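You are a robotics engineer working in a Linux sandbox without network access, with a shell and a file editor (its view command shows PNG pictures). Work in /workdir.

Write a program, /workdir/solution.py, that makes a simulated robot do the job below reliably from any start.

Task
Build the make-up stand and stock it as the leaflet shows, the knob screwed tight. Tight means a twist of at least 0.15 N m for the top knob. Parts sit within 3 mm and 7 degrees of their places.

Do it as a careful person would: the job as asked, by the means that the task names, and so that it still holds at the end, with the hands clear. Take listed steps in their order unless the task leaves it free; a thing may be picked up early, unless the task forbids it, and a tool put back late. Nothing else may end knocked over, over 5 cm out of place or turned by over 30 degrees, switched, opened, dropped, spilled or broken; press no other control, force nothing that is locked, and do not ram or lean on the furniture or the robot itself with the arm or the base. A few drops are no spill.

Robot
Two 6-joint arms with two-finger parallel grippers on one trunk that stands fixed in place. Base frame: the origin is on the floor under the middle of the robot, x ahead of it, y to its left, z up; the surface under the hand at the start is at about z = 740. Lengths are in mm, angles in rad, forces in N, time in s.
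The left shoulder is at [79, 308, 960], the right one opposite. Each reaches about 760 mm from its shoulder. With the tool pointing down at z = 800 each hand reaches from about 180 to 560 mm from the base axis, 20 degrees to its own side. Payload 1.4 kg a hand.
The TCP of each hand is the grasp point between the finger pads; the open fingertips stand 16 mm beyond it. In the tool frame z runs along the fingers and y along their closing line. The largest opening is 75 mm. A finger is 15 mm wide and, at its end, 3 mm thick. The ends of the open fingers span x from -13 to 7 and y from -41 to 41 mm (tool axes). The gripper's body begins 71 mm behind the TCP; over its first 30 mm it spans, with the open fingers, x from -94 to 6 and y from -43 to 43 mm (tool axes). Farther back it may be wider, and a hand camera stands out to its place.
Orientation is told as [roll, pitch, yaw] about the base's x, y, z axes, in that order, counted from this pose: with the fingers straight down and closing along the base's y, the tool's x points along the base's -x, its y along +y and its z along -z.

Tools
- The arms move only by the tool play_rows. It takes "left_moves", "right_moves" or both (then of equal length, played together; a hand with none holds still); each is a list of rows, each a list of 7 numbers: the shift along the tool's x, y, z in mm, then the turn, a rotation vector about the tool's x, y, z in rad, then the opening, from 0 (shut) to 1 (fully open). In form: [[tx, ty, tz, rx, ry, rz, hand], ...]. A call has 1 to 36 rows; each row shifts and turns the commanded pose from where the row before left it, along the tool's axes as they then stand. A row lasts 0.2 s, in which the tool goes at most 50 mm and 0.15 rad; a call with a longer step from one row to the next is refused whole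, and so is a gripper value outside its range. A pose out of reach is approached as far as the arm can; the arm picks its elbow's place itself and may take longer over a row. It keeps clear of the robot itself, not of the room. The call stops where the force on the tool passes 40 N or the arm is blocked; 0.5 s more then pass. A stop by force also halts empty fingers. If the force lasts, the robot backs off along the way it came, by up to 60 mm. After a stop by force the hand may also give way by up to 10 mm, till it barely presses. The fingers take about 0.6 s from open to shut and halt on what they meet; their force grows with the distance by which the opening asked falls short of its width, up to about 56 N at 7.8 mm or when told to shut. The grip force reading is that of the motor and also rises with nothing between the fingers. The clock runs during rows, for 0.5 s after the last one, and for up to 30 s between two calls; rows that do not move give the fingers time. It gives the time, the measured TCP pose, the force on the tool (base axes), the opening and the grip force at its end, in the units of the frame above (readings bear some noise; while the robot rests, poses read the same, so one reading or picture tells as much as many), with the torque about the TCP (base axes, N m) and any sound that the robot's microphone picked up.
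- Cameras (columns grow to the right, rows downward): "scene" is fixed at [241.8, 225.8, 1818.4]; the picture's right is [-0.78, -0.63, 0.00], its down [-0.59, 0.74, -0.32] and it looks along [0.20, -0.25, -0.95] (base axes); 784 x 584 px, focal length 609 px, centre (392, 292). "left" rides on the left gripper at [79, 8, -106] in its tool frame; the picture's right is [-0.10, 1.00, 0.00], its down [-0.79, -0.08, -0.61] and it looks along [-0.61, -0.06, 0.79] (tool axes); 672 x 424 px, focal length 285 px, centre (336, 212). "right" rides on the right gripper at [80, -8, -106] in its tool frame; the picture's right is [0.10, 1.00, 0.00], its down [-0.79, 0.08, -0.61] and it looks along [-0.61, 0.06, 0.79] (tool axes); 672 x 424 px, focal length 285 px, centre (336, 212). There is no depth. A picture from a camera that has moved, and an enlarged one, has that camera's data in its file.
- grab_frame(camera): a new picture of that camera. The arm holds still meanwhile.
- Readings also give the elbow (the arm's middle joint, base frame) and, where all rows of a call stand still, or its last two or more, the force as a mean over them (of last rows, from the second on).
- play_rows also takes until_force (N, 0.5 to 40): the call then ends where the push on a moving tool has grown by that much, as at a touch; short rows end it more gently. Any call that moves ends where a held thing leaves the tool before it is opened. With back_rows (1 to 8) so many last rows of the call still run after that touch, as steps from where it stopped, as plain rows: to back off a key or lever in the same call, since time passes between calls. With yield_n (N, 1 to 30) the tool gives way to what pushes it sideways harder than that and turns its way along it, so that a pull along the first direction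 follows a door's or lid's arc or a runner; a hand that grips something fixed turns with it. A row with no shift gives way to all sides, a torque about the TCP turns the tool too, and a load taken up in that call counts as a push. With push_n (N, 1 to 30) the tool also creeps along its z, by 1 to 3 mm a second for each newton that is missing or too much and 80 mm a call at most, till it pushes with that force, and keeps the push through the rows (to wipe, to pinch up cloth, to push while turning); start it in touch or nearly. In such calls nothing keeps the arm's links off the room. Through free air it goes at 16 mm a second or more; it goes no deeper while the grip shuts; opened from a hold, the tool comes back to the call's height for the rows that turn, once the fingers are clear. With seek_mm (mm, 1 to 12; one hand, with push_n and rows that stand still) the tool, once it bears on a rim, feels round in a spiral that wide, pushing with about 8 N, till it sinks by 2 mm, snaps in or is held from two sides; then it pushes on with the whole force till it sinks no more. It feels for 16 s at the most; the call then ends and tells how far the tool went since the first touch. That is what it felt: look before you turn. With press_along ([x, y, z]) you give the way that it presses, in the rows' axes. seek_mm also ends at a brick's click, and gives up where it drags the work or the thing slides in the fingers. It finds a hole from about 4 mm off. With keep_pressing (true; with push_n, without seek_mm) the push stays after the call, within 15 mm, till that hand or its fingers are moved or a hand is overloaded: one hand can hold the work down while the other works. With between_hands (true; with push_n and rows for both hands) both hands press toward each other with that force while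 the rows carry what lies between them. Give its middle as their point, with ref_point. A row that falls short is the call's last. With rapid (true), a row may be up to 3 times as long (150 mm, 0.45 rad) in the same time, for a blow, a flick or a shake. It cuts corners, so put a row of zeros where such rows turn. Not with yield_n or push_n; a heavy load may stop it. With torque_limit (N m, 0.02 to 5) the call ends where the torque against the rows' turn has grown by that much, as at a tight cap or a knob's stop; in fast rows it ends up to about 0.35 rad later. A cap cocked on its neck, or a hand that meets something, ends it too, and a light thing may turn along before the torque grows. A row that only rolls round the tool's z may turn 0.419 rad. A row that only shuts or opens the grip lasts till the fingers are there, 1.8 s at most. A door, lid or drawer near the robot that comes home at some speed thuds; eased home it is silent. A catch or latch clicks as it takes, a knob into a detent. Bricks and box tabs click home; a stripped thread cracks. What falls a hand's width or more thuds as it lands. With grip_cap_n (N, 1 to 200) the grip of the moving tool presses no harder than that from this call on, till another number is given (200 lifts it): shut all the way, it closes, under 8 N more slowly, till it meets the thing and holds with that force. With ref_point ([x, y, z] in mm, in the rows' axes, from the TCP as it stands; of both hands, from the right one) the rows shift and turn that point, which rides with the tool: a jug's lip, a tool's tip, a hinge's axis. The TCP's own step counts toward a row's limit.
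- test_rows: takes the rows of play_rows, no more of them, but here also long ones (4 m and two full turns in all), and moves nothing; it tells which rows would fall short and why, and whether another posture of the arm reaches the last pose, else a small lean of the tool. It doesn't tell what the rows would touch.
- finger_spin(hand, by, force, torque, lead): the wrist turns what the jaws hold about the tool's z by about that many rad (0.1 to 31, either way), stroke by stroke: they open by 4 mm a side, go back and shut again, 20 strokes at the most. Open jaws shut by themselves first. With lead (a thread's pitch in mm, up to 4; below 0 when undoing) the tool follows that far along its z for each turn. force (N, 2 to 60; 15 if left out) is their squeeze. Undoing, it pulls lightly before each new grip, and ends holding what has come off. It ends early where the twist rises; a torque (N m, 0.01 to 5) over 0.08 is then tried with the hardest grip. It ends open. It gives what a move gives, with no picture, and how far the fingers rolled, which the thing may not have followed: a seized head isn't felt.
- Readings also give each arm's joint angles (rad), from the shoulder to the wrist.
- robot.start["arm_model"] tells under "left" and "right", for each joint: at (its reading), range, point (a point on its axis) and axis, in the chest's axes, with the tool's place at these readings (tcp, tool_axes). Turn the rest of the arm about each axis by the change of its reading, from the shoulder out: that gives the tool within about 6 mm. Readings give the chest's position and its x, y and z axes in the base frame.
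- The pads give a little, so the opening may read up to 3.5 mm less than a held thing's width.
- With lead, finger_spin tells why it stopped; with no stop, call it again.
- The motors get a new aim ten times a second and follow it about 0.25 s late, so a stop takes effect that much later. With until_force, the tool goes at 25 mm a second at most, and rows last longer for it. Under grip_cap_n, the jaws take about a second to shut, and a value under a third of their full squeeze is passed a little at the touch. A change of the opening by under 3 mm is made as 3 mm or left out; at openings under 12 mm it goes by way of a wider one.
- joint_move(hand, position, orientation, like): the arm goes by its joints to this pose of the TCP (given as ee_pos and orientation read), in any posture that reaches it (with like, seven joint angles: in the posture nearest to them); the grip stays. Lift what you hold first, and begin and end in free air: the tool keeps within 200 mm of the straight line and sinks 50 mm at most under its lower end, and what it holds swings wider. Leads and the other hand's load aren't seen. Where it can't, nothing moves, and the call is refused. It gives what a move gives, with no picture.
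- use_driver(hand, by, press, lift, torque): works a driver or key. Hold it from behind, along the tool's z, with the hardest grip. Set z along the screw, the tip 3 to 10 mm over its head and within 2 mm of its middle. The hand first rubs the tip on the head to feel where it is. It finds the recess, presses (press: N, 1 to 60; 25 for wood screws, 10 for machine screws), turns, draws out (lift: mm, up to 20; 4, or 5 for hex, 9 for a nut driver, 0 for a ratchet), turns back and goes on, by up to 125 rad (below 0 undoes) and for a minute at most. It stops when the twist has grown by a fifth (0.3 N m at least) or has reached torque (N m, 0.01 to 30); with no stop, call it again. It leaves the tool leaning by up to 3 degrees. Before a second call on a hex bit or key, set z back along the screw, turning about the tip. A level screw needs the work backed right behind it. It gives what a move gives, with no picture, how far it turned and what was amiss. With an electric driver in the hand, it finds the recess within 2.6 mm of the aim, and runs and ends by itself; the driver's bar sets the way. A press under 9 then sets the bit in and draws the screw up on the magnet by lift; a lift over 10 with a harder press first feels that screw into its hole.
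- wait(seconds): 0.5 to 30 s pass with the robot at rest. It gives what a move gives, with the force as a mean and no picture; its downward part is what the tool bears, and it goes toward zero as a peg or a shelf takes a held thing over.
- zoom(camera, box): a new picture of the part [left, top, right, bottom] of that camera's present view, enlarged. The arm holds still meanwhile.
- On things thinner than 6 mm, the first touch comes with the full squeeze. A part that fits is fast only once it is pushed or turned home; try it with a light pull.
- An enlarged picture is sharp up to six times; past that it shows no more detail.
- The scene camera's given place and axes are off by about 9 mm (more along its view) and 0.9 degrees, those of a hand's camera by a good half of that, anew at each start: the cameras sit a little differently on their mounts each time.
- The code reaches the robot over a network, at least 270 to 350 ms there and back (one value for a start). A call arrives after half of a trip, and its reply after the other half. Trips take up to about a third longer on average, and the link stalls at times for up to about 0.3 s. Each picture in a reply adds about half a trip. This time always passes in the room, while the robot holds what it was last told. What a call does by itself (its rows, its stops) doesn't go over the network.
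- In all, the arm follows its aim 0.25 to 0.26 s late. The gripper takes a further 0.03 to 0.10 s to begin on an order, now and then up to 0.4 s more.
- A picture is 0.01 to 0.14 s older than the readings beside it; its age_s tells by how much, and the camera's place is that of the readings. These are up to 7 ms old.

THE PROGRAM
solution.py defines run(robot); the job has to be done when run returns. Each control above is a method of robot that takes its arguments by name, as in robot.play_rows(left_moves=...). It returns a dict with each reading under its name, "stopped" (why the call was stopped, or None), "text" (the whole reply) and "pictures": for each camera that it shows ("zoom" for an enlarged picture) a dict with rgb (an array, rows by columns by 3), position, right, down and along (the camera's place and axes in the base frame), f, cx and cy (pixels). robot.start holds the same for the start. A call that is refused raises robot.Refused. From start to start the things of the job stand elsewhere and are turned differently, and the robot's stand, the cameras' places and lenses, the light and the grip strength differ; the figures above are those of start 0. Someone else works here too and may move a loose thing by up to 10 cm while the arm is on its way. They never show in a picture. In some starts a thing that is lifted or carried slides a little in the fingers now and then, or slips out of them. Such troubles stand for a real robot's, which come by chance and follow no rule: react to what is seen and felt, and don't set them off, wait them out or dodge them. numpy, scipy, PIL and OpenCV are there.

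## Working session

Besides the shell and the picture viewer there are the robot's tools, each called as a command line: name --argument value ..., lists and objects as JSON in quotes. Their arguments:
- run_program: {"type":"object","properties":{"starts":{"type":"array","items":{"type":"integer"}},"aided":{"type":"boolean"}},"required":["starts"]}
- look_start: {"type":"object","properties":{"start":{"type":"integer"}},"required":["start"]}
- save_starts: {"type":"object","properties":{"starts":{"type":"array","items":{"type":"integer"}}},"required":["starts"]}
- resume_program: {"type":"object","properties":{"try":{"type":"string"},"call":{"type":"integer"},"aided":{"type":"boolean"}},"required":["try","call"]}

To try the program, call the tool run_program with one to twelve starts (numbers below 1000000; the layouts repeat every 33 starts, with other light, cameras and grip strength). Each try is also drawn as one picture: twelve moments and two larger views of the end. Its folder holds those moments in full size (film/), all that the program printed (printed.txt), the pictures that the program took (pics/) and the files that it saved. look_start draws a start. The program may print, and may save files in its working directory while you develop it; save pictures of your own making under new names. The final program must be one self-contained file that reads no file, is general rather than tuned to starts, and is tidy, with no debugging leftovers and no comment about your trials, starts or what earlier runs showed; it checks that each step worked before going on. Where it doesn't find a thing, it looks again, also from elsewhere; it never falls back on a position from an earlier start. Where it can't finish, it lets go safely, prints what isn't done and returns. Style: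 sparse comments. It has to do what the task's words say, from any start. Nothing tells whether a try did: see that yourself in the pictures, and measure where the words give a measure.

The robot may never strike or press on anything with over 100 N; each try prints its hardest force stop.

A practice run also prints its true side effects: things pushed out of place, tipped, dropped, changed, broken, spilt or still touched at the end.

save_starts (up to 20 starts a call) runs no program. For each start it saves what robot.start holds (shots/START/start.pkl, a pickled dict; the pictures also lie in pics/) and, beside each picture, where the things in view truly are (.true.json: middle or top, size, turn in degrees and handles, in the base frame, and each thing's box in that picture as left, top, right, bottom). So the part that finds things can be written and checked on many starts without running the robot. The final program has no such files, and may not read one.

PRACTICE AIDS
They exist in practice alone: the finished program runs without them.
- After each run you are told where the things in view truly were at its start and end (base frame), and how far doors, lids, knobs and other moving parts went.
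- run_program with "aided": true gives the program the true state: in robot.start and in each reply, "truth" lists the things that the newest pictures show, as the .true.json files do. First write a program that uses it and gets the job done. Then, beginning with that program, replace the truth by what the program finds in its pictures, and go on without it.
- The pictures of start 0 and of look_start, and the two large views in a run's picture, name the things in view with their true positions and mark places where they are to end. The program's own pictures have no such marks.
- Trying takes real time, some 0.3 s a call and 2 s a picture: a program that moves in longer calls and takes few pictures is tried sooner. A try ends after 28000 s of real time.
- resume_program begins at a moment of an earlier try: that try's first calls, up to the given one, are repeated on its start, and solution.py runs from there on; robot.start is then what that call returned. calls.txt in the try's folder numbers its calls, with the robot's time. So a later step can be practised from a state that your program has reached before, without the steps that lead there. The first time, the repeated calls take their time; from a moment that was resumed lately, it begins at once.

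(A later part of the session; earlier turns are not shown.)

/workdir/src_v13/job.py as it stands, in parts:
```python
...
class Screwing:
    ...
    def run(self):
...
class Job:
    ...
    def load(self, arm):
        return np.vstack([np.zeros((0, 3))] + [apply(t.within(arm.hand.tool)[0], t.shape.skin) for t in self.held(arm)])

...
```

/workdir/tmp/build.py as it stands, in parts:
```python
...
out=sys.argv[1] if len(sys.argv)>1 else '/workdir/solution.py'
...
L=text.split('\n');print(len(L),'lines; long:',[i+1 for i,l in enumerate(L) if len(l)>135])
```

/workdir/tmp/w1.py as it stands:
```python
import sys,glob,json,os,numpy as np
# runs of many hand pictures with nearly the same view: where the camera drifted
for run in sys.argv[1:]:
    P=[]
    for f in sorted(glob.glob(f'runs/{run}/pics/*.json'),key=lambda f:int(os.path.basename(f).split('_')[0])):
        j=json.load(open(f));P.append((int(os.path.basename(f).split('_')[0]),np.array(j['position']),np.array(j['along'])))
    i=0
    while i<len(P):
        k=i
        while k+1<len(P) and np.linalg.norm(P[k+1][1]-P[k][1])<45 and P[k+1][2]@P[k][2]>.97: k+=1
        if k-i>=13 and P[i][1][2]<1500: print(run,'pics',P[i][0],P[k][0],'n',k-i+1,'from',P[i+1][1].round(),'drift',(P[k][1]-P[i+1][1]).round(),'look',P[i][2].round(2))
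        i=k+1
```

run_program --starts '[340,362,350,357,410,411,412,413,414,415,418,419]'

```text
start 340: the program ran to its end; ended at 1399 s after 726 calls; force stops 0; side effects: none; picture: runs/050_start340/film.png
truly, at the start (base frame, mm): large tier middle [544.0, 306.0, 750.0], turned -84.0 degrees; small tier middle [533.0, -121.0, 753.0], turned -90.0 degrees; divider panel middle [515.0, 453.0, 786.0], turned -87.0 degrees; night cream jar middle [479.0, 542.0, 759.0], turned 127.0 degrees; nail varnish bottle middle [383.0, 274.0, 774.0], turned -123.0 degrees; navy lipstick middle [329.0, 78.0, 776.0], turned 167.0 degrees; divider panel middle [553.0, 455.0, 786.0], turned -87.0 degrees; night cream jar middle [404.0, 476.0, 759.0], turned 147.0 degrees; nail varnish bottle middle [635.0, 111.0, 774.0], turned 134.0 degrees; navy lipstick middle [553.0, -229.0, 776.0], turned -158.0 degrees; divider panel middle [591.0, 458.0, 786.0], turned -87.0 degrees; night cream jar middle [350.0, 341.0, 759.0], turned -73.0 degrees; nail varnish bottle middle [324.0, 196.0, 774.0], turned -8.0 degrees; navy lipstick middle [365.0, -195.0, 776.0], turned -57.0 degrees; divider panel middle [629.0, 460.0, 786.0], turned -87.0 degrees; night cream jar middle [357.0, -15.0, 759.0], turned 73.0 degrees
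truly, at the end (base frame, mm): large tier middle [449.0, 56.0, 764.0], turned -154.0 degrees; small tier middle [449.0, 56.0, 847.0], turned -62.0 degrees; divider panel middle [428.0, 100.0, 796.0], turned 116.0 degrees; night cream jar middle [468.0, 109.0, 777.0], turned -18.0 degrees; nail varnish bottle middle [424.0, 104.0, 872.0], turned -157.0 degrees; navy lipstick middle [465.0, 106.0, 874.0], turned 179.0 degrees; divider panel middle [470.0, 14.0, 796.0], turned 116.0 degrees; nail varnish bottle middle [474.0, 9.0, 872.0], turned 119.0 degrees; navy lipstick middle [433.0, 5.0, 874.0], turned -133.0 degrees; divider panel middle [492.0, 77.0, 796.0], turned 26.0 degrees; night cream jar middle [432.0, 4.0, 777.0], turned 166.0 degrees; nail varnish bottle middle [496.0, 80.0, 872.0], turned 20.0 degrees; navy lipstick middle [398.0, 72.0, 874.0], turned -15.0 degrees; divider panel middle [406.0, 35.0, 796.0], turned 26.0 degrees; night cream jar middle [396.0, 74.0, 777.0], turned 5.0 degrees; nail varnish bottle middle [403.0, 32.0, 872.0], turned 98.0 degrees
The stand is built and stocked, and its knob is tight.

start 362: the program ran to its end; ended at 1261 s after 624 calls; force stops 0; side effects: none; picture: runs/050_start362/film.png
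truly, at the start (base frame, mm): large tier middle [459.0, 99.0, 750.0], turned 97.0 degrees; small tier middle [415.0, -273.0, 753.0], turned -17.0 degrees; divider panel middle [314.0, 292.0, 786.0], turned -73.0 degrees; night cream jar middle [312.0, 182.0, 759.0], turned 97.0 degrees; nail varnish bottle middle [277.0, -75.0, 774.0], turned 27.0 degrees; navy lipstick middle [527.0, -400.0, 776.0], turned 122.0 degrees; divider panel middle [350.0, 303.0, 786.0], turned -73.0 degrees; night cream jar middle [531.0, -81.0, 759.0], turned 79.0 degrees; nail varnish bottle middle [289.0, -18.0, 774.0], turned -2.0 degrees; navy lipstick middle [253.0, -258.0, 776.0], turned 111.0 degrees; divider panel middle [387.0, 314.0, 786.0], turned -73.0 degrees; night cream jar middle [233.0, 188.0, 759.0], turned 148.0 degrees; nail varnish bottle middle [550.0, -181.0, 774.0], turned -143.0 degrees; navy lipstick middle [282.0, -557.0, 776.0], turned -137.0 degrees; divider panel middle [423.0, 325.0, 786.0], turned -73.0 degrees; night cream jar middle [299.0, 44.0, 759.0], turned 138.0 degrees
truly, at the end (base frame, mm): large tier middle [423.0, 41.0, 764.0], turned 90.0 degrees; small tier middle [423.0, 41.0, 847.0], turned -1.0 degrees; divider panel middle [375.0, 41.0, 796.0], turned 0.0 degrees; night cream jar middle [385.0, 80.0, 777.0], turned 110.0 degrees; nail varnish bottle middle [424.0, 94.0, 872.0], turned 74.0 degrees; navy lipstick middle [461.0, 3.0, 874.0], turned -176.0 degrees; night cream jar middle [383.0, 0.0, 777.0], turned 111.0 degrees; nail varnish bottle middle [476.0, 41.0, 872.0], turned 33.0 degrees; navy lipstick middle [461.0, 78.0, 874.0], turned 154.0 degrees; divider panel middle [422.0, -8.0, 796.0], turned -90.0 degrees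; night cream jar middle [461.0, 80.0, 777.0], turned -94.0 degrees; nail varnish bottle middle [370.0, 42.0, 872.0], turned -109.0 degrees; navy lipstick middle [384.0, 3.0, 874.0], turned -57.0 degrees; night cream jar middle [461.0, 0.0, 777.0], turned -54.0 degrees; nail varnish bottle middle [421.0, -12.0, 872.0], turned -18.0 degrees; navy lipstick middle [386.0, 79.0, 874.0], turned -2.0 degrees
The stand is built and stocked, and its knob is tight.

start 350: the program ran to its end; ended at 1333 s after 655 calls; force stops 0; side effects: none; picture: runs/050_start350/film.png
truly, at the start (base frame, mm): large tier middle [527.0, 135.0, 750.0], turned -91.0 degrees; small tier middle [459.0, -258.0, 753.0], turned 106.0 degrees; divider panel middle [383.0, 306.0, 786.0], turned -95.0 degrees; night cream jar middle [289.0, 58.0, 759.0], turned 5.0 degrees; nail varnish bottle middle [350.0, 102.0, 774.0], turned -139.0 degrees; navy lipstick middle [299.0, -82.0, 776.0], turned -80.0 degrees; divider panel middle [421.0, 303.0, 786.0], turned -95.0 degrees; night cream jar middle [345.0, 166.0, 759.0], turned 67.0 degrees; nail varnish bottle middle [405.0, -418.0, 774.0], turned 104.0 degrees; navy lipstick middle [346.0, -81.0, 776.0], turned 157.0 degrees; divider panel middle [459.0, 300.0, 786.0], turned -95.0 degrees; night cream jar middle [560.0, 281.0, 759.0], turned 46.0 degrees; nail varnish bottle middle [364.0, 53.0, 774.0], turned 178.0 degrees; navy lipstick middle [592.0, -268.0, 776.0], turned 145.0 degrees; divider panel middle [497.0, 296.0, 786.0], turned -95.0 degrees; night cream jar middle [334.0, -7.0, 759.0], turned -113.0 degrees
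truly, at the end (base frame, mm): large tier middle [442.0, 4.0, 764.0], turned 158.0 degrees; small tier middle [442.0, 4.0, 847.0], turned 68.0 degrees; divider panel middle [459.0, 49.0, 796.0], turned 68.0 degrees; night cream jar middle [392.0, -18.0, 777.0], turned -41.0 degrees; nail varnish bottle middle [491.0, -17.0, 872.0], turned -134.0 degrees; navy lipstick middle [463.0, -46.0, 874.0], turned 175.0 degrees; nail varnish bottle middle [423.0, -45.0, 872.0], turned 172.0 degrees; navy lipstick middle [393.0, -16.0, 874.0], turned 158.0 degrees; divider panel middle [397.0, 23.0, 796.0], turned 158.0 degrees; night cream jar middle [420.0, 55.0, 777.0], turned -22.0 degrees; nail varnish bottle middle [463.0, 53.0, 872.0], turned -171.0 degrees; navy lipstick middle [422.0, 53.0, 874.0], turned 161.0 degrees; divider panel middle [424.0, -41.0, 796.0], turned 68.0 degrees; nail varnish bottle middle [392.0, 24.0, 872.0], turned 180.0 degrees; navy lipstick middle [490.0, 24.0, 874.0], turned 37.0 degrees; top knob middle [442.0, 4.0, 875.0], turned 88.0 degrees
The stand is built and stocked, and its knob is tight.

start 357: the program ran to its end; ended at 1571 s after 784 calls; force stops 0; side effects: none; picture: runs/050_start357/film.png
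truly, at the start (base frame, mm): large tier middle [507.0, 158.0, 750.0], turned 172.0 degrees; small tier middle [567.0, -239.0, 753.0], turned -94.0 degrees; divider panel middle [459.0, 343.0, 786.0], turned -101.0 degrees; night cream jar middle [759.0, 314.0, 759.0], turned 21.0 degrees; nail varnish bottle middle [639.0, -46.0, 774.0], turned 88.0 degrees; navy lipstick middle [742.0, -275.0, 776.0], turned 71.0 degrees; divider panel middle [496.0, 336.0, 786.0], turned -101.0 degrees; night cream jar middle [399.0, -218.0, 759.0], turned -83.0 degrees; nail varnish bottle middle [484.0, -387.0, 774.0], turned 71.0 degrees; navy lipstick middle [444.0, -66.0, 776.0], turned -67.0 degrees; divider panel middle [533.0, 329.0, 786.0], turned -101.0 degrees; night cream jar middle [410.0, 13.0, 759.0], turned 83.0 degrees; nail varnish bottle middle [426.0, -398.0, 774.0], turned -162.0 degrees; navy lipstick middle [683.0, -415.0, 776.0], turned 89.0 degrees; divider panel middle [571.0, 323.0, 786.0], turned -101.0 degrees; night cream jar middle [378.0, -74.0, 759.0], turned 166.0 degrees
truly, at the end (base frame, mm): large tier middle [566.0, 38.0, 764.0], turned 103.0 degrees; small tier middle [566.0, 38.0, 847.0], turned -77.0 degrees; night cream jar middle [597.0, 84.0, 777.0], turned -79.0 degrees; nail varnish bottle middle [619.0, 50.0, 872.0], turned 120.0 degrees; navy lipstick middle [611.0, 10.0, 874.0], turned 110.0 degrees; night cream jar middle [519.0, 67.0, 777.0], turned -42.0 degrees; nail varnish bottle middle [515.0, 26.0, 872.0], turned 108.0 degrees; navy lipstick middle [594.0, 82.0, 874.0], turned -33.0 degrees; divider panel middle [520.0, 28.0, 796.0], turned -167.0 degrees; night cream jar middle [613.0, 9.0, 777.0], turned -177.0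 degrees; nail varnish bottle middle [578.0, -13.0, 872.0], turned -131.0 degrees; navy lipstick middle [522.0, 67.0, 874.0], turned 165.0 degrees; divider panel middle [577.0, -9.0, 796.0], turned -77.0 degrees; night cream jar middle [536.0, -8.0, 777.0], turned -87.0 degrees; nail varnish bottle middle [555.0, 90.0, 872.0], turned -25.0 degrees; navy lipstick middle [538.0, -6.0, 874.0], turned -95.0 degrees
Setback with the jar: it is gone
The stand is built and stocked, and its knob is tight.

start 410: the program ran to its end; ended at 1378 s after 717 calls; force stops 0; side effects: none; picture: runs/050_start410/film.png
truly, at the start (base frame, mm): large tier middle [564.0, 234.0, 750.0], turned 170.0 degrees; small tier middle [523.0, -115.0, 753.0], turned 179.0 degrees; divider panel middle [375.0, 411.0, 786.0], turned -99.0 degrees; night cream jar middle [628.0, 386.0, 759.0], turned -177.0 degrees; nail varnish bottle middle [660.0, 36.0, 774.0], turned 90.0 degrees; navy lipstick middle [437.0, -312.0, 776.0], turned 9.0 degrees; divider panel middle [412.0, 405.0, 786.0], turned -99.0 degrees; night cream jar middle [376.0, 305.0, 759.0], turned 17.0 degrees; nail varnish bottle middle [387.0, -202.0, 774.0], turned -58.0 degrees; navy lipstick middle [332.0, -222.0, 776.0], turned 14.0 degrees; divider panel middle [450.0, 399.0, 786.0], turned -99.0 degrees; night cream jar middle [387.0, 80.0, 759.0], turned 97.0 degrees; nail varnish bottle middle [483.0, -289.0, 774.0], turned -32.0 degrees; navy lipstick middle [411.0, -153.0, 776.0], turned -46.0 degrees; divider panel middle [487.0, 393.0, 786.0], turned -99.0 degrees; night cream jar middle [384.0, -59.0, 759.0], turned 157.0 degrees
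truly, at the end (base frame, mm): large tier middle [413.0, 53.0, 764.0], turned -127.0 degrees; small tier middle [413.0, 52.0, 847.0], turned -126.0 degrees; divider panel middle [375.0, 81.0, 796.0], turned 144.0 degrees; night cream jar middle [359.0, 45.0, 777.0], turned 180.0 degrees; nail varnish bottle middle [457.0, 21.0, 872.0], turned 91.0 degrees; navy lipstick middle [361.0, 45.0, 874.0], turned 79.0 degrees; divider panel middle [384.0, 14.0, 796.0], turned -127.0 degrees; night cream jar middle [467.0, 62.0, 777.0], turned 26.0 degrees; nail varnish bottle middle [383.0, 10.0, 872.0], turned 8.0 degrees; navy lipstick middle [466.0, 61.0, 874.0], turned 35.0 degrees; divider panel middle [452.0, 24.0, 796.0], turned 144.0 degrees; night cream jar middle [421.0, -1.0, 777.0], turned 123.0 degrees; nail varnish bottle middle [370.0, 84.0, 872.0], turned 2.0 degrees; navy lipstick middle [405.0, 105.0, 874.0], turned -9.0 degrees; divider panel middle [442.0, 92.0, 796.0], turned -126.0 degrees; night cream jar middle [405.0, 107.0, 777.0], turned 42.0 degrees
Setback with the jar: stopped in row 5 (left hand): the held thing left the tool
Setback with the knob: stopped in row 5 (left hand): the held thing left the tool
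The stand is built and stocked, and its knob is tight.

start 411: the program ran to its end; ended at 1375 s after 663 calls; force stops 0; side effects: none; picture: runs/050_start411/film.png
truly, at the start (base frame, mm): large tier middle [613.0, 278.0, 750.0], turned -90.0 degrees; small tier middle [679.0, -162.0, 753.0], turned -94.0 degrees; divider panel middle [501.0, 448.0, 786.0], turned -89.0 degrees; night cream jar middle [345.0, 361.0, 759.0], turned -17.0 degrees; nail varnish bottle middle [496.0, -13.0, 774.0], turned -72.0 degrees; navy lipstick middle [382.0, -160.0, 776.0], turned -101.0 degrees; divider panel middle [539.0, 449.0, 786.0], turned -89.0 degrees; night cream jar middle [495.0, 560.0, 759.0], turned -59.0 degrees; nail varnish bottle middle [446.0, 230.0, 774.0], turned 34.0 degrees; navy lipstick middle [526.0, -149.0, 776.0], turned 179.0 degrees; divider panel middle [577.0, 449.0, 786.0], turned -89.0 degrees; night cream jar middle [375.0, 481.0, 759.0], turned -43.0 degrees; nail varnish bottle middle [410.0, -85.0, 774.0], turned -11.0 degrees; navy lipstick middle [655.0, 110.0, 776.0], turned -155.0 degrees; divider panel middle [615.0, 450.0, 786.0], turned -89.0 degrees; night cream jar middle [320.0, 133.0, 759.0], turned -88.0 degrees
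truly, at the end (base frame, mm): large tier middle [425.0, 112.0, 764.0], turned -146.0 degrees; small tier middle [426.0, 112.0, 847.0], turned -55.0 degrees; divider panel middle [386.0, 85.0, 796.0], turned 34.0 degrees; nail varnish bottle middle [383.0, 82.0, 872.0], turned -61.0 degrees; navy lipstick middle [478.0, 102.0, 874.0], turned -86.0 degrees; night cream jar middle [436.0, 166.0, 777.0], turned 141.0 degrees; nail varnish bottle middle [395.0, 155.0, 872.0], turned 16.0 degrees; navy lipstick middle [417.0, 60.0, 874.0], turned -161.0 degrees; divider panel middle [398.0, 151.0, 796.0], turned 124.0 degrees; nail varnish bottle middle [456.0, 69.0, 872.0], turned -6.0 degrees; navy lipstick middle [374.0, 120.0, 874.0], turned -128.0 degrees; divider panel middle [465.0, 138.0, 796.0], turned 34.0 degrees; night cream jar middle [371.0, 121.0, 777.0], turned -158.0 degrees; nail varnish bottle middle [468.0, 142.0, 872.0], turned 144.0 degrees; navy lipstick middle [435.0, 165.0, 874.0], turned 153.0 degrees; top knob middle [426.0, 112.0, 875.0], turned -161.0 degrees
The stand is built and stocked, and its knob is tight.

start 412: the program ran to its end; ended at 1365 s after 694 calls; force stops 0; side effects: none; picture: runs/050_start412/film.png
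truly, at the start (base frame, mm): large tier middle [489.0, 310.0, 750.0], turned 166.0 degrees; small tier middle [464.0, -72.0, 753.0], turned -106.0 degrees; divider panel middle [415.0, 475.0, 786.0], turned -78.0 degrees; night cream jar middle [304.0, 465.0, 759.0], turned 35.0 degrees; nail varnish bottle middle [321.0, 168.0, 774.0], turned 167.0 degrees; navy lipstick middle [335.0, -300.0, 776.0], turned 9.0 degrees; divider panel middle [452.0, 483.0, 786.0], turned -78.0 degrees; night cream jar middle [337.0, 342.0, 759.0], turned 51.0 degrees; nail varnish bottle middle [300.0, -124.0, 774.0], turned -67.0 degrees; navy lipstick middle [277.0, -74.0, 776.0], turned -6.0 degrees; divider panel middle [489.0, 491.0, 786.0], turned -78.0 degrees; night cream jar middle [587.0, 157.0, 759.0], turned -71.0 degrees; nail varnish bottle middle [313.0, -249.0, 774.0], turned 24.0 degrees; navy lipstick middle [409.0, -192.0, 776.0], turned -38.0 degrees; divider panel middle [526.0, 499.0, 786.0], turned -78.0 degrees; night cream jar middle [256.0, 299.0, 759.0], turned 30.0 degrees
truly, at the end (base frame, mm): large tier middle [441.0, 100.0, 764.0], turned 76.0 degrees; small tier middle [441.0, 100.0, 847.0], turned -104.0 degrees; night cream jar middle [488.0, 130.0, 777.0], turned 32.0 degrees; nail varnish bottle middle [453.0, 152.0, 872.0], turned -175.0 degrees; navy lipstick middle [396.0, 73.0, 874.0], turned 30.0 degrees; night cream jar middle [394.0, 71.0, 777.0], turned -108.0 degrees; nail varnish bottle middle [390.0, 113.0, 872.0], turned -19.0 degrees; navy lipstick middle [487.0, 127.0, 874.0], turned 51.0 degrees; divider panel middle [453.0, 146.0, 796.0], turned 76.0 degrees; night cream jar middle [412.0, 147.0, 777.0], turned -92.0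 degrees; nail varnish bottle middle [493.0, 87.0, 872.0], turned 59.0 degrees; navy lipstick middle [469.0, 55.0, 874.0], turned -11.0 degrees; divider panel middle [395.0, 111.0, 796.0], turned 166.0 degrees; nail varnish bottle middle [429.0, 49.0, 872.0], turned -84.0 degrees; navy lipstick middle [414.0, 146.0, 874.0], turned 62.0 degrees; top knob middle [441.0, 100.0, 875.0], turned -35.0 degrees
Setback with the jar: something is in the way
The stand is built and stocked, and its knob is tight.

start 413: the program ran to its end; ended at 1332 s after 655 calls; force stops 0; side effects: none; picture: runs/050_start413/film.png
truly, at the start (base frame, mm): large tier middle [507.0, 124.0, 750.0], turned -177.0 degrees; small tier middle [446.0, -262.0, 753.0], turned 87.0 degrees; divider panel middle [393.0, 310.0, 786.0], turned -90.0 degrees; night cream jar middle [329.0, 292.0, 759.0], turned 119.0 degrees; nail varnish bottle middle [334.0, 103.0, 774.0], turned -29.0 degrees; navy lipstick middle [329.0, -485.0, 776.0], turned -78.0 degrees; divider panel middle [431.0, 310.0, 786.0], turned -90.0 degrees; night cream jar middle [560.0, 283.0, 759.0], turned 81.0 degrees; nail varnish bottle middle [328.0, -234.0, 774.0], turned 144.0 degrees; navy lipstick middle [628.0, -212.0, 776.0], turned -102.0 degrees; divider panel middle [469.0, 310.0, 786.0], turned -90.0 degrees; night cream jar middle [300.0, -127.0, 759.0], turned 143.0 degrees; nail varnish bottle middle [381.0, -405.0, 774.0], turned 136.0 degrees; navy lipstick middle [625.0, -419.0, 776.0], turned -1.0 degrees; divider panel middle [507.0, 310.0, 786.0], turned -90.0 degrees; night cream jar middle [552.0, -27.0, 759.0], turned 149.0 degrees
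truly, at the end (base frame, mm): large tier middle [400.0, 9.0, 764.0], turned 156.0 degrees; small tier middle [400.0, 9.0, 847.0], turned 155.0 degrees; divider panel middle [357.0, 28.0, 796.0], turned 156.0 degrees; nail varnish bottle middle [423.0, 57.0, 872.0], turned -12.0 degrees; navy lipstick middle [350.0, -10.0, 874.0], turned -58.0 degrees; divider panel middle [420.0, 53.0, 796.0], turned 66.0 degrees; night cream jar middle [380.0, 60.0, 777.0], turned 13.0 degrees; nail varnish bottle middle [351.0, 30.0, 872.0], turned 180.0 degrees; navy lipstick middle [450.0, 27.0, 874.0], turned -57.0 degrees; divider panel middle [380.0, -35.0, 796.0], turned 66.0 degrees; night cream jar middle [419.0, -43.0, 777.0], turned -10.0 degrees; nail varnish bottle middle [448.0, -14.0, 872.0], turned -178.0 degrees; navy lipstick middle [381.0, 58.0, 874.0], turned 38.0 degrees; divider panel middle [444.0, -11.0, 796.0], turned 155.0 degrees; night cream jar middle [349.0, -11.0, 777.0], turned 122.0 degrees; nail varnish bottle middle [378.0, -40.0, 872.0], turned -5.0 degrees
The stand is built and stocked, and its knob is tight.

start 414: the program ran to its end; ended at 1370 s after 702 calls; force stops 0; side effects: none; picture: runs/050_start414/film.png
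truly, at the start (base frame, mm): large tier middle [615.0, 321.0, 750.0], turned -90.0 degrees; small tier middle [621.0, -65.0, 753.0], turned -100.0 degrees; divider panel middle [472.0, 499.0, 786.0], turned -81.0 degrees; night cream jar middle [481.0, 359.0, 759.0], turned -126.0 degrees; nail varnish bottle middle [430.0, -21.0, 774.0], turned -49.0 degrees; navy lipstick middle [418.0, -153.0, 776.0], turned -155.0 degrees; divider panel middle [509.0, 505.0, 786.0], turned -81.0 degrees; night cream jar middle [443.0, 263.0, 759.0], turned -119.0 degrees; nail varnish bottle middle [680.0, 62.0, 774.0], turned -2.0 degrees; navy lipstick middle [475.0, -132.0, 776.0], turned 71.0 degrees; divider panel middle [547.0, 511.0, 786.0], turned -81.0 degrees; night cream jar middle [382.0, 338.0, 759.0], turned 54.0 degrees; nail varnish bottle middle [382.0, 107.0, 774.0], turned 33.0 degrees; divider panel middle [584.0, 517.0, 786.0], turned -81.0 degrees; night cream jar middle [406.0, 188.0, 759.0], turned 120.0 degrees; nail varnish bottle middle [440.0, 80.0, 774.0], turned -50.0 degrees
truly, at the end (base frame, mm): large tier middle [489.0, 74.0, 764.0], turned 36.0 degrees; small tier middle [489.0, 74.0, 847.0], turned -55.0 degrees; divider panel middle [517.0, 35.0, 796.0], turned -54.0 degrees; night cream jar middle [481.0, 19.0, 777.0], turned -32.0 degrees; nail varnish bottle middle [446.0, 44.0, 872.0], turned -75.0 degrees; navy lipstick middle [498.0, 125.0, 874.0], turned -97.0 degrees; divider panel middle [449.0, 46.0, 796.0], turned -144.0 degrees; night cream jar middle [497.0, 129.0, 777.0], turned 153.0 degrees; nail varnish bottle middle [520.0, 30.0, 872.0], turned 4.0 degrees; navy lipstick middle [541.0, 65.0, 874.0], turned 72.0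 degrees; divider panel middle [461.0, 113.0, 796.0], turned -54.0 degrees; night cream jar middle [434.0, 81.0, 777.0], turned 70.0 degrees; nail varnish bottle middle [533.0, 104.0, 872.0], turned 28.0 degrees; navy lipstick middle [438.0, 83.0, 874.0], turned 140.0 degrees; nail varnish bottle middle [458.0, 116.0, 872.0], turned -68.0 degrees; navy lipstick middle [479.0, 21.0, 874.0], turned -61.0 degrees
The stand is built and stocked, and its knob is tight.

start 415: the program ran to its end; ended at 1243 s after 636 calls; force stops 0; side effects: none; picture: runs/050_start415/film.png
truly, at the start (base frame, mm): large tier middle [574.0, 247.0, 750.0], turned -96.0 degrees; small tier middle [573.0, -156.0, 753.0], turned -63.0 degrees; divider panel middle [443.0, 399.0, 786.0], turned -92.0 degrees; night cream jar middle [421.0, 274.0, 759.0], turned -21.0 degrees; nail varnish bottle middle [591.0, 26.0, 774.0], turned 170.0 degrees; navy lipstick middle [525.0, -312.0, 776.0], turned -154.0 degrees; divider panel middle [480.0, 397.0, 786.0], turned -92.0 degrees; night cream jar middle [692.0, 414.0, 759.0], turned 162.0 degrees; nail varnish bottle middle [342.0, 5.0, 774.0], turned 15.0 degrees; navy lipstick middle [398.0, -315.0, 776.0], turned 76.0 degrees; divider panel middle [518.0, 396.0, 786.0], turned -92.0 degrees; night cream jar middle [355.0, 202.0, 759.0], turned -142.0 degrees; nail varnish bottle middle [587.0, -320.0, 774.0], turned -84.0 degrees; navy lipstick middle [481.0, -335.0, 776.0], turned -17.0 degrees; divider panel middle [556.0, 394.0, 786.0], turned -92.0 degrees; night cream jar middle [348.0, 114.0, 759.0], turned 68.0 degrees
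truly, at the end (base frame, mm): large tier middle [441.0, 61.0, 764.0], turned -126.0 degrees; small tier middle [441.0, 61.0, 847.0], turned -37.0 degrees; divider panel middle [403.0, 89.0, 796.0], turned 144.0 degrees; nail varnish bottle middle [484.0, 29.0, 872.0], turned -167.0 degrees; navy lipstick middle [449.0, 9.0, 874.0], turned -129.0 degrees; divider panel middle [470.0, 100.0, 796.0], turned 54.0 degrees; nail varnish bottle middle [474.0, 104.0, 872.0], turned 31.0 degrees; navy lipstick middle [388.0, 53.0, 874.0], turned 144.0 degrees; divider panel middle [413.0, 23.0, 796.0], turned 54.0 degrees; night cream jar middle [449.0, 5.0, 777.0], turned -102.0 degrees; nail varnish bottle middle [398.0, 93.0, 872.0], turned -38.0 degrees; navy lipstick middle [433.0, 114.0, 874.0], turned 21.0 degrees; divider panel middle [479.0, 33.0, 796.0], turned 144.0 degrees; night cream jar middle [387.0, 52.0, 777.0], turned 16.0 degrees; nail varnish bottle middle [408.0, 19.0, 872.0], turned -61.0 degrees; navy lipstick middle [494.0, 68.0, 874.0], turned 62.0 degrees
The stand is built and stocked, and its knob is tight.

start 418: the program ran to its end; ended at 1428 s after 695 calls; force stops 0; side effects: none; picture: runs/050_start418/film.png
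truly, at the start (base frame, mm): large tier middle [632.0, 247.0, 750.0], turned -87.0 degrees; small tier middle [626.0, -145.0, 753.0], turned 68.0 degrees; divider panel middle [503.0, 404.0, 786.0], turned -90.0 degrees; night cream jar middle [416.0, 387.0, 759.0], turned -24.0 degrees; nail varnish bottle middle [416.0, 173.0, 774.0], turned 29.0 degrees; navy lipstick middle [410.0, -188.0, 776.0], turned 115.0 degrees; divider panel middle [541.0, 405.0, 786.0], turned -90.0 degrees; night cream jar middle [584.0, 530.0, 759.0], turned 52.0 degrees; nail varnish bottle middle [519.0, -416.0, 774.0], turned -101.0 degrees; navy lipstick middle [431.0, -267.0, 776.0], turned -53.0 degrees; divider panel middle [579.0, 405.0, 786.0], turned -90.0 degrees; night cream jar middle [371.0, -90.0, 759.0], turned 139.0 degrees; nail varnish bottle middle [440.0, -102.0, 774.0], turned 109.0 degrees; navy lipstick middle [442.0, -49.0, 776.0], turned -107.0 degrees; divider panel middle [617.0, 405.0, 786.0], turned -90.0 degrees; night cream jar middle [433.0, 100.0, 759.0], turned -149.0 degrees
truly, at the end (base frame, mm): large tier middle [474.0, 78.0, 764.0], turned -107.0 degrees; small tier middle [474.0, 78.0, 847.0], turned 163.0 degrees; divider panel middle [427.0, 92.0, 796.0], turned 163.0 degrees; night cream jar middle [523.0, 104.0, 777.0], turned -7.0 degrees; nail varnish bottle middle [524.0, 63.0, 872.0], turned 61.0 degrees; navy lipstick middle [520.0, 103.0, 874.0], turned 144.0 degrees; divider panel middle [488.0, 125.0, 796.0], turned 73.0 degrees; night cream jar middle [425.0, 51.0, 777.0], turned 58.0 degrees; nail varnish bottle middle [459.0, 27.0, 872.0], turned -39.0 degrees; navy lipstick middle [499.0, 32.0, 874.0], turned -30.0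 degrees; night cream jar middle [446.0, 127.0, 777.0], turned 139.0 degrees; nail varnish bottle middle [424.0, 95.0, 872.0], turned 154.0 degrees; navy lipstick middle [450.0, 126.0, 874.0], turned -36.0 degrees; divider panel middle [460.0, 32.0, 796.0], turned -107.0 degrees; night cream jar middle [499.0, 29.0, 777.0], turned -71.0 degrees; nail varnish bottle middle [490.0, 128.0, 872.0], turned -104.0 degrees
The stand is built and stocked, and its knob is tight.

start 419: the program ran to its end; ended at 1319 s after 665 calls; force stops 0; side effects: none; picture: runs/050_start419/film.png
truly, at the start (base frame, mm): large tier middle [581.0, 143.0, 750.0], turned -96.0 degrees; small tier middle [513.0, -276.0, 753.0], turned -84.0 degrees; divider panel middle [435.0, 293.0, 786.0], turned -67.0 degrees; night cream jar middle [366.0, 256.0, 759.0], turned -134.0 degrees; nail varnish bottle middle [391.0, 171.0, 774.0], turned 51.0 degrees; navy lipstick middle [574.0, -424.0, 776.0], turned 144.0 degrees; divider panel middle [470.0, 308.0, 786.0], turned -67.0 degrees; night cream jar middle [604.0, 359.0, 759.0], turned 2.0 degrees; nail varnish bottle middle [431.0, -157.0, 774.0], turned 7.0 degrees; navy lipstick middle [532.0, -493.0, 776.0], turned 26.0 degrees; divider panel middle [505.0, 323.0, 786.0], turned -67.0 degrees; night cream jar middle [401.0, -33.0, 759.0], turned -9.0 degrees; nail varnish bottle middle [609.0, -160.0, 774.0], turned -21.0 degrees; navy lipstick middle [650.0, -296.0, 776.0], turned -4.0 degrees; divider panel middle [540.0, 338.0, 786.0], turned -67.0 degrees; night cream jar middle [413.0, 84.0, 759.0], turned 177.0 degrees
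truly, at the end (base frame, mm): large tier middle [435.0, 26.0, 764.0], turned 91.0 degrees; small tier middle [434.0, 26.0, 847.0], turned -93.0 degrees; divider panel middle [482.0, 26.0, 796.0], turned -179.0 degrees; night cream jar middle [396.0, -14.0, 777.0], turned -136.0 degrees; nail varnish bottle middle [436.0, 79.0, 872.0], turned 42.0 degrees; navy lipstick middle [399.0, 65.0, 874.0], turned -155.0 degrees; divider panel middle [435.0, -22.0, 796.0], turned 91.0 degrees; nail varnish bottle middle [432.0, -28.0, 872.0], turned 10.0 degrees; navy lipstick middle [470.0, -14.0, 874.0], turned 98.0 degrees; divider panel middle [434.0, 75.0, 796.0], turned -89.0 degrees; night cream jar middle [475.0, -12.0, 777.0], turned -173.0 degrees; nail varnish bottle middle [488.0, 24.0, 872.0], turned -13.0 degrees; navy lipstick middle [474.0, 62.0, 874.0], turned 37.0 degrees; divider panel middle [385.0, 25.0, 796.0], turned -179.0 degrees; night cream jar middle [394.0, 64.0, 777.0], turned 111.0 degrees; nail varnish bottle middle [381.0, 28.0, 872.0], turned 133.0 degrees
The stand is built and stocked, and its knob is tight.
```

```bash
cd /workdir; ls runs/050_start340 runs/050_start340/film; python -c "
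import cv2;print(cv2.imread('runs/050_start340/film.png').shape)"; cmp solution.py runs/050_start340/solution.py && echo same
```

```text
runs/050_start340:
calls.txt
film
film.png
pics
printed.txt
solution.py

runs/050_start340/film:
00_0s.png
01_61s.png
02_96s.png
03_169s.png
04_242s.png
05_332s.png
06_463s.png
07_644s.png
08_857s.png
09_1064s.png
10_1246s.png
11_1399s.png
(1000, 1280, 3)
same
```

View /workdir/runs/050_start410/film.png

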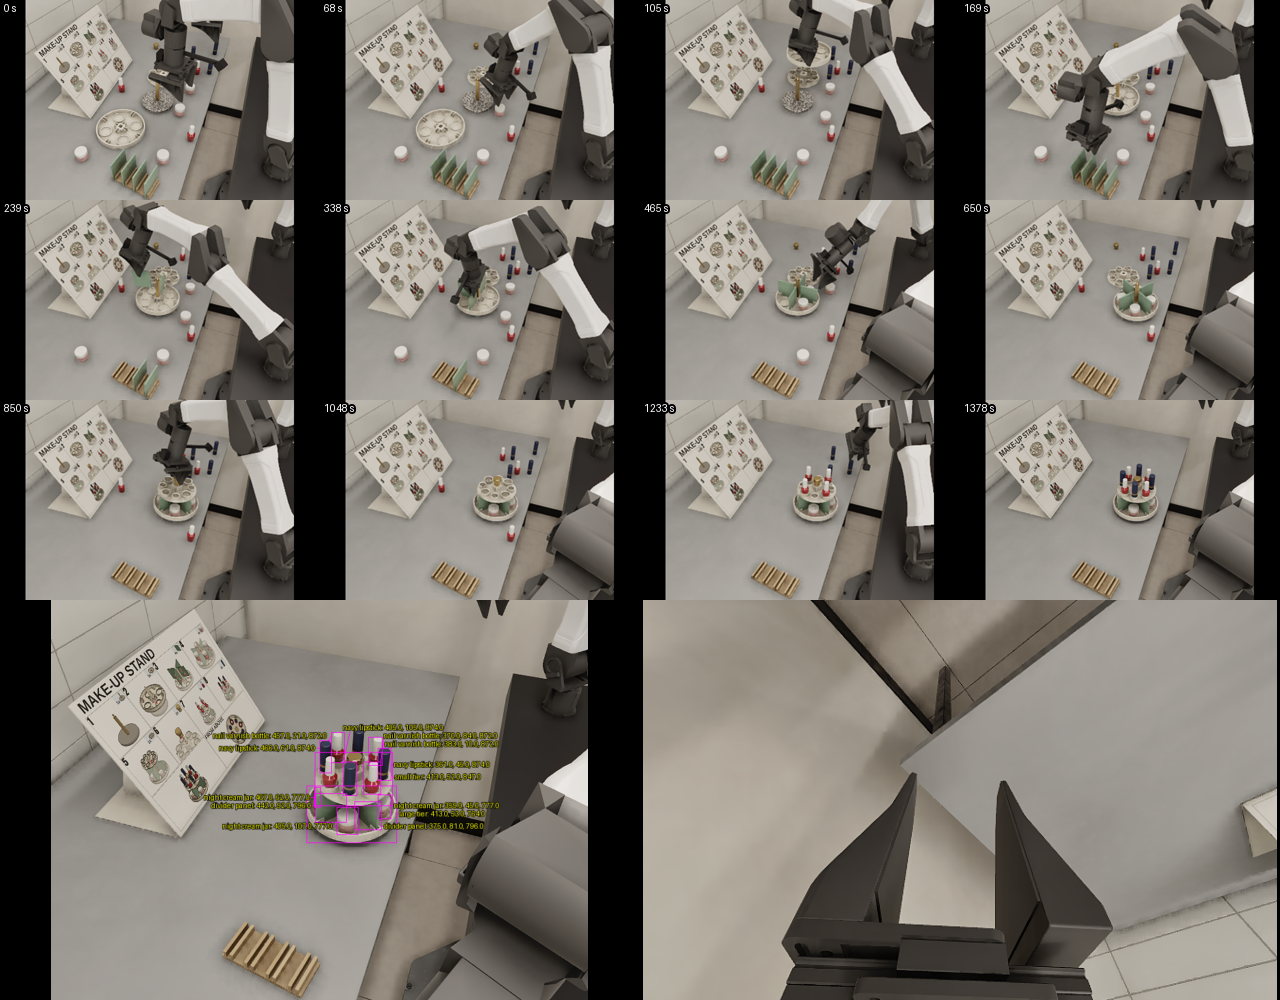

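```bash
cd /workdir && python - <<'E'
import cv2,glob,numpy as np,os,json
S=[340,362,350,357,410,411,412,413,414,415,418,419];A=[];B=[]
for s in S:
    d=f'runs/050_start{s}/'
    im=cv2.imread(sorted(glob.glob(d+'film/*.png'))[-1])[:,50:590];im=cv2.resize(im,(500,370),interpolation=cv2.INTER_AREA);cv2.putText(im,str(s),(5,22),0,.8,(0,255,255),2);A.append(im)
    fs=sorted(glob.glob(d+'pics/*.png'),key=lambda f:int(os.path.basename(f).split('_')[0]))
    f=[f for f in fs if json.load(open(f[:-3]+'json'))['position'][2]<1500][-1]
    im=cv2.resize(cv2.imread(f),(500,315),interpolation=cv2.INTER_AREA);cv2.putText(im,str(s),(5,22),0,.8,(0,255,255),2);B.append(im)
for L,n in((A,'m'),(B,'m1')): cv2.imwrite(f'tmp/{n}.png',np.vstack([np.hstack(L[i:i+4]) for i in(0,4,8)]))
E
```

```text
(no output)
```

View /workdir/tmp/m.png

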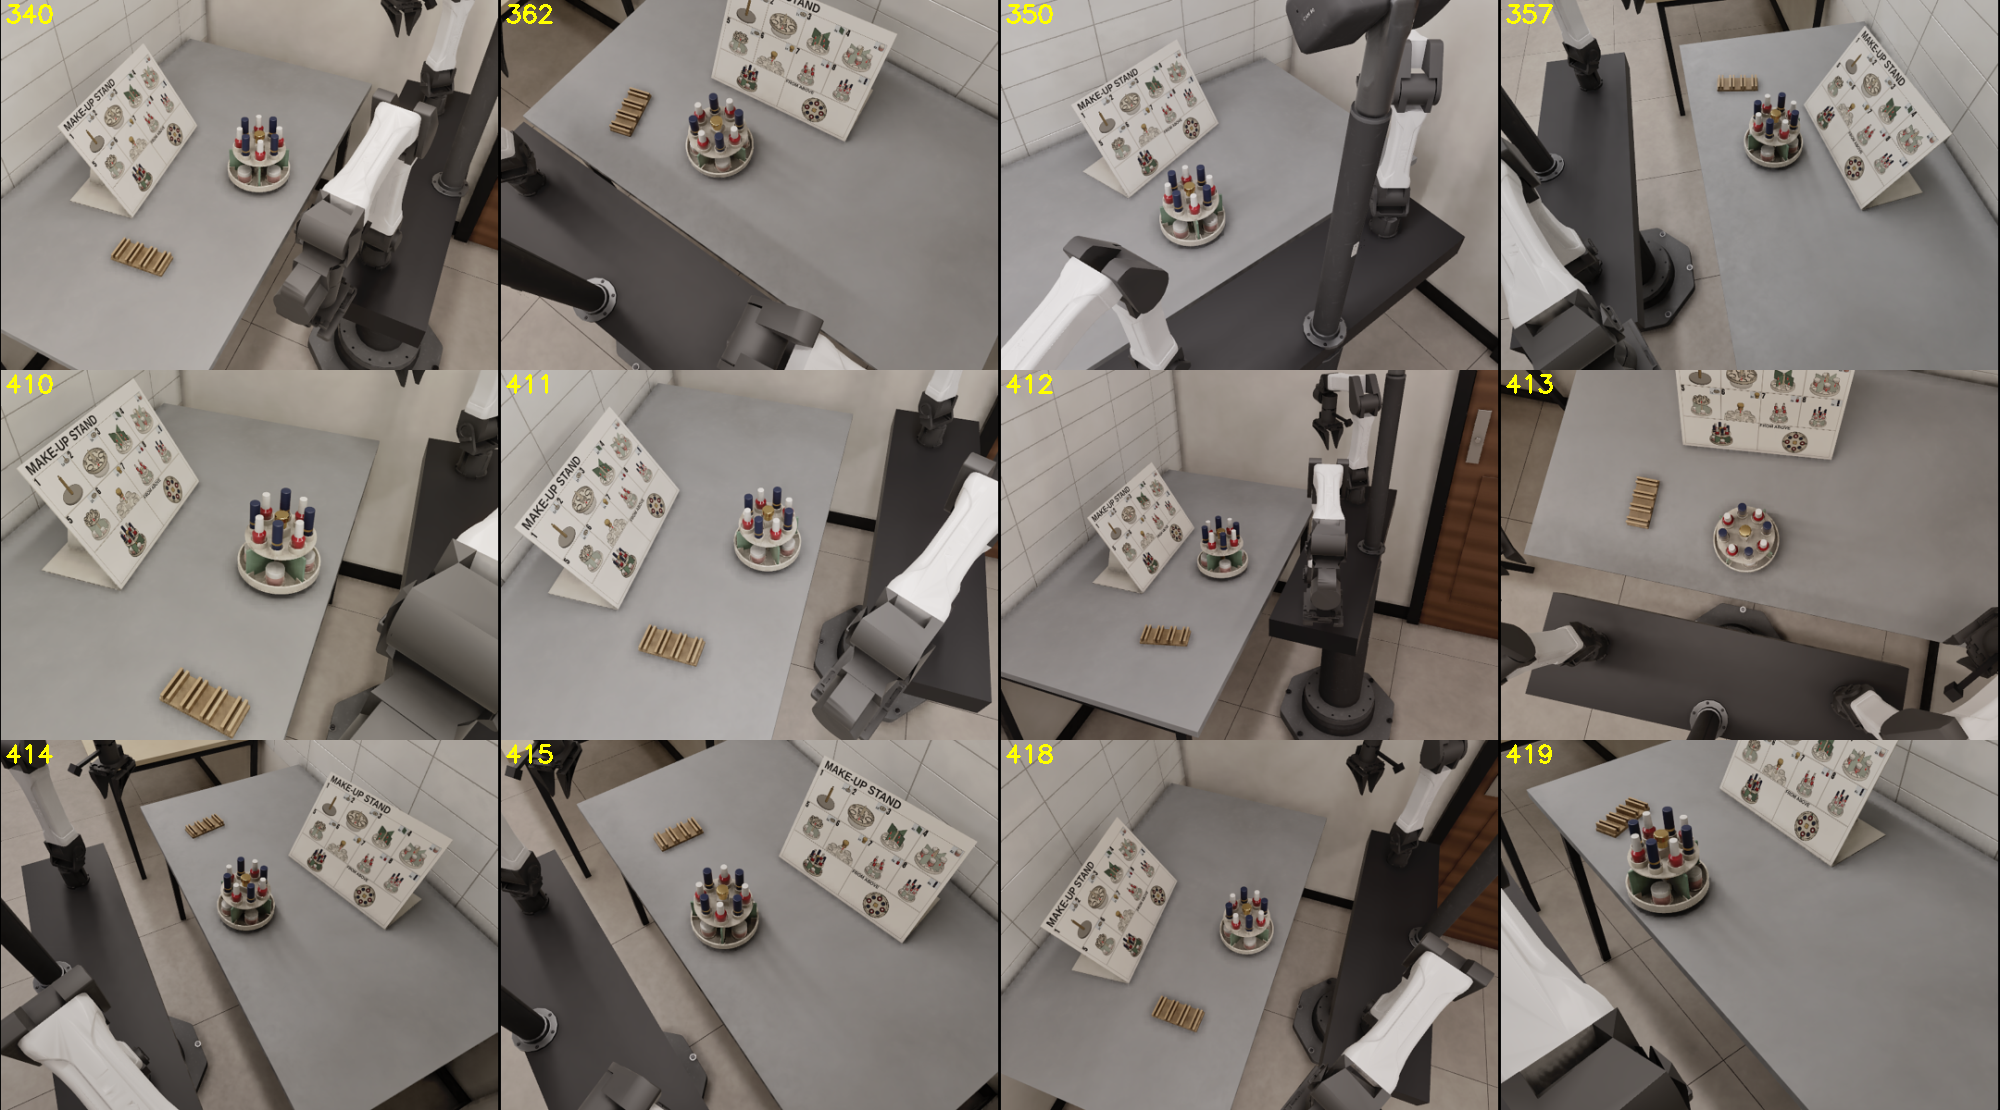

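```bash
cd /workdir && python -m pyflakes solution.py 2>/dev/null | head; grep -n "open(\|pickle\|truth\|self\.say\|\.mark()\|\.trace(\|TODO\|print(" solution.py; grep -n "#" solution.py | grep -v "# ----" | cut -c1-170; python tmp/w1.py 050_start412 050_start357; for s in 412 357; do python - $s <<'E'
import sys,glob,json,os,numpy as np
s=sys.argv[1];out=[]
for f in sorted(glob.glob(f'runs/050_start{s}/pics/*.json'),key=lambda f:int(os.path.basename(f).split('_')[0])):
    j=json.load(open(f))
    if j['position'][2]>1500: out.append(int(os.path.basename(f).split('_')[0]))
print(s,out)
E
done
```

```text
977:    def footprint(self):
1086:        if not shape.rough and np.trace(S[:3, :3]) - way @ S[:3, :3] @ way > 250:
1220:        taken = [t.footprint() for t in self.things
2638:                print(f"Setback with the {kind}: {str(trouble).split(';')[0]}")
2651:        print("Not done: " + undone if undone else "The stand is built and stocked, and its knob is tight.")
2659:        print("Gave up:", trouble)
163:# Ranges of brightness, red over green and green over blue.
749:# One finger, along the tool's z: thickness, and x of the back edge. The front edge stays near x = 7.
794:# For each link, rows of place and radius.
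984:# The colour that gives a fallen thing away, and how high up on it the middle of that colour lies.
1083:            floor[5, 5] = min(0.03 + 0.25 * dot ** 2, 0.6) ** 2  # the post's turn shows only faintly
1339:# T is the tool's pose in the thing's frame; the fingers open by spare on each side, and by half of it to let go.
1407:# More grasps, for things that have fallen.
1465:# Ways out of a place: straight up by so much, then to a point (outward, sideways, up).
1572:            # The camera has to see into the seat, and onto the top of a panel to tell how that sits in the fingers.
1814:        # Other things that have fallen are stood up before a tier goes on, while the stand can still be moved out of the way.
050_start412 pics 214 257 n 18 from [530. -74. 808.] drift [10.  2. -2.] look [-0.39  0.92 -0.09]
050_start357 pics 88 124 n 14 from [392.   1. 950.] drift [-29.  -9. -84.] look [ 0.9   0.24 -0.36]
050_start357 pics 483 628 n 22 from [413. -30. 950.] drift [ 25.  10. -34.] look [ 0.95  0.27 -0.16]
412 [0, 6, 7, 8, 9, 10, 25, 68, 100, 129, 165, 200, 273, 275, 276, 277, 278, 298, 319, 346, 370, 405, 553, 574, 596, 618, 639, 677, 700, 724]
357 [0, 6, 7, 8, 9, 10, 26, 50, 72, 125, 163, 191, 208, 239, 256, 296, 317, 341, 365, 382, 400, 401, 402, 403, 404, 425, 464, 639, 663, 684, 707, 731, 759, 782, 806]
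```

```bash
cd /workdir && python - <<'E'
import cv2,numpy as np,glob,os
def row(run,ns):
    fs=sorted((int(os.path.basename(f).split('_')[0]),f) for f in glob.glob(f'runs/{run}/pics/*.png'));out=[]
    for n in ns:
        k,f=min(fs,key=lambda x:abs(x[0]-n));im=cv2.resize(cv2.imread(f),(400,270),interpolation=cv2.INTER_AREA);cv2.putText(im,f'{run[9:]}:{k}',(3,14),0,.5,(0,255,255),1);out.append(im)
    return np.hstack(out)
cv2.imwrite('tmp/m.png',np.vstack([row('050_start412',(200,214,230,245)),row('050_start412',(257,264,270,273)),row('050_start357',(365,382,384,386)),row('050_start357',(390,396,402,404))]))
E
```

```text
(no output)
```

View /workdir/tmp/m.png

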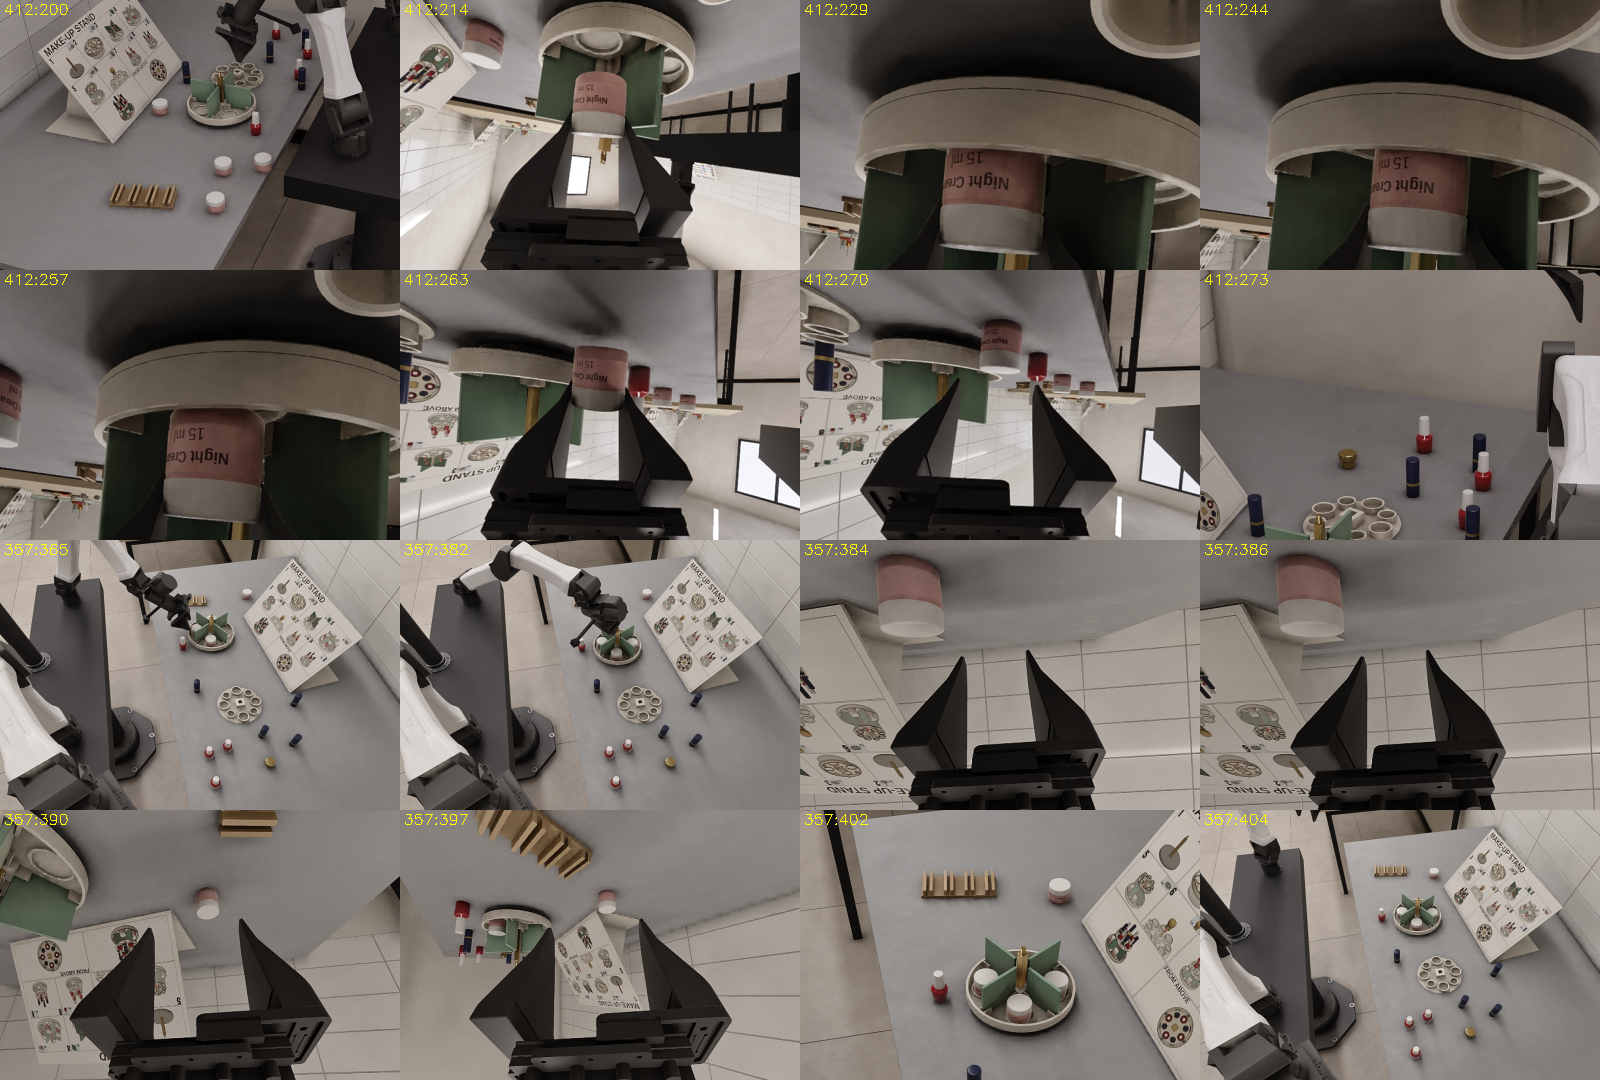

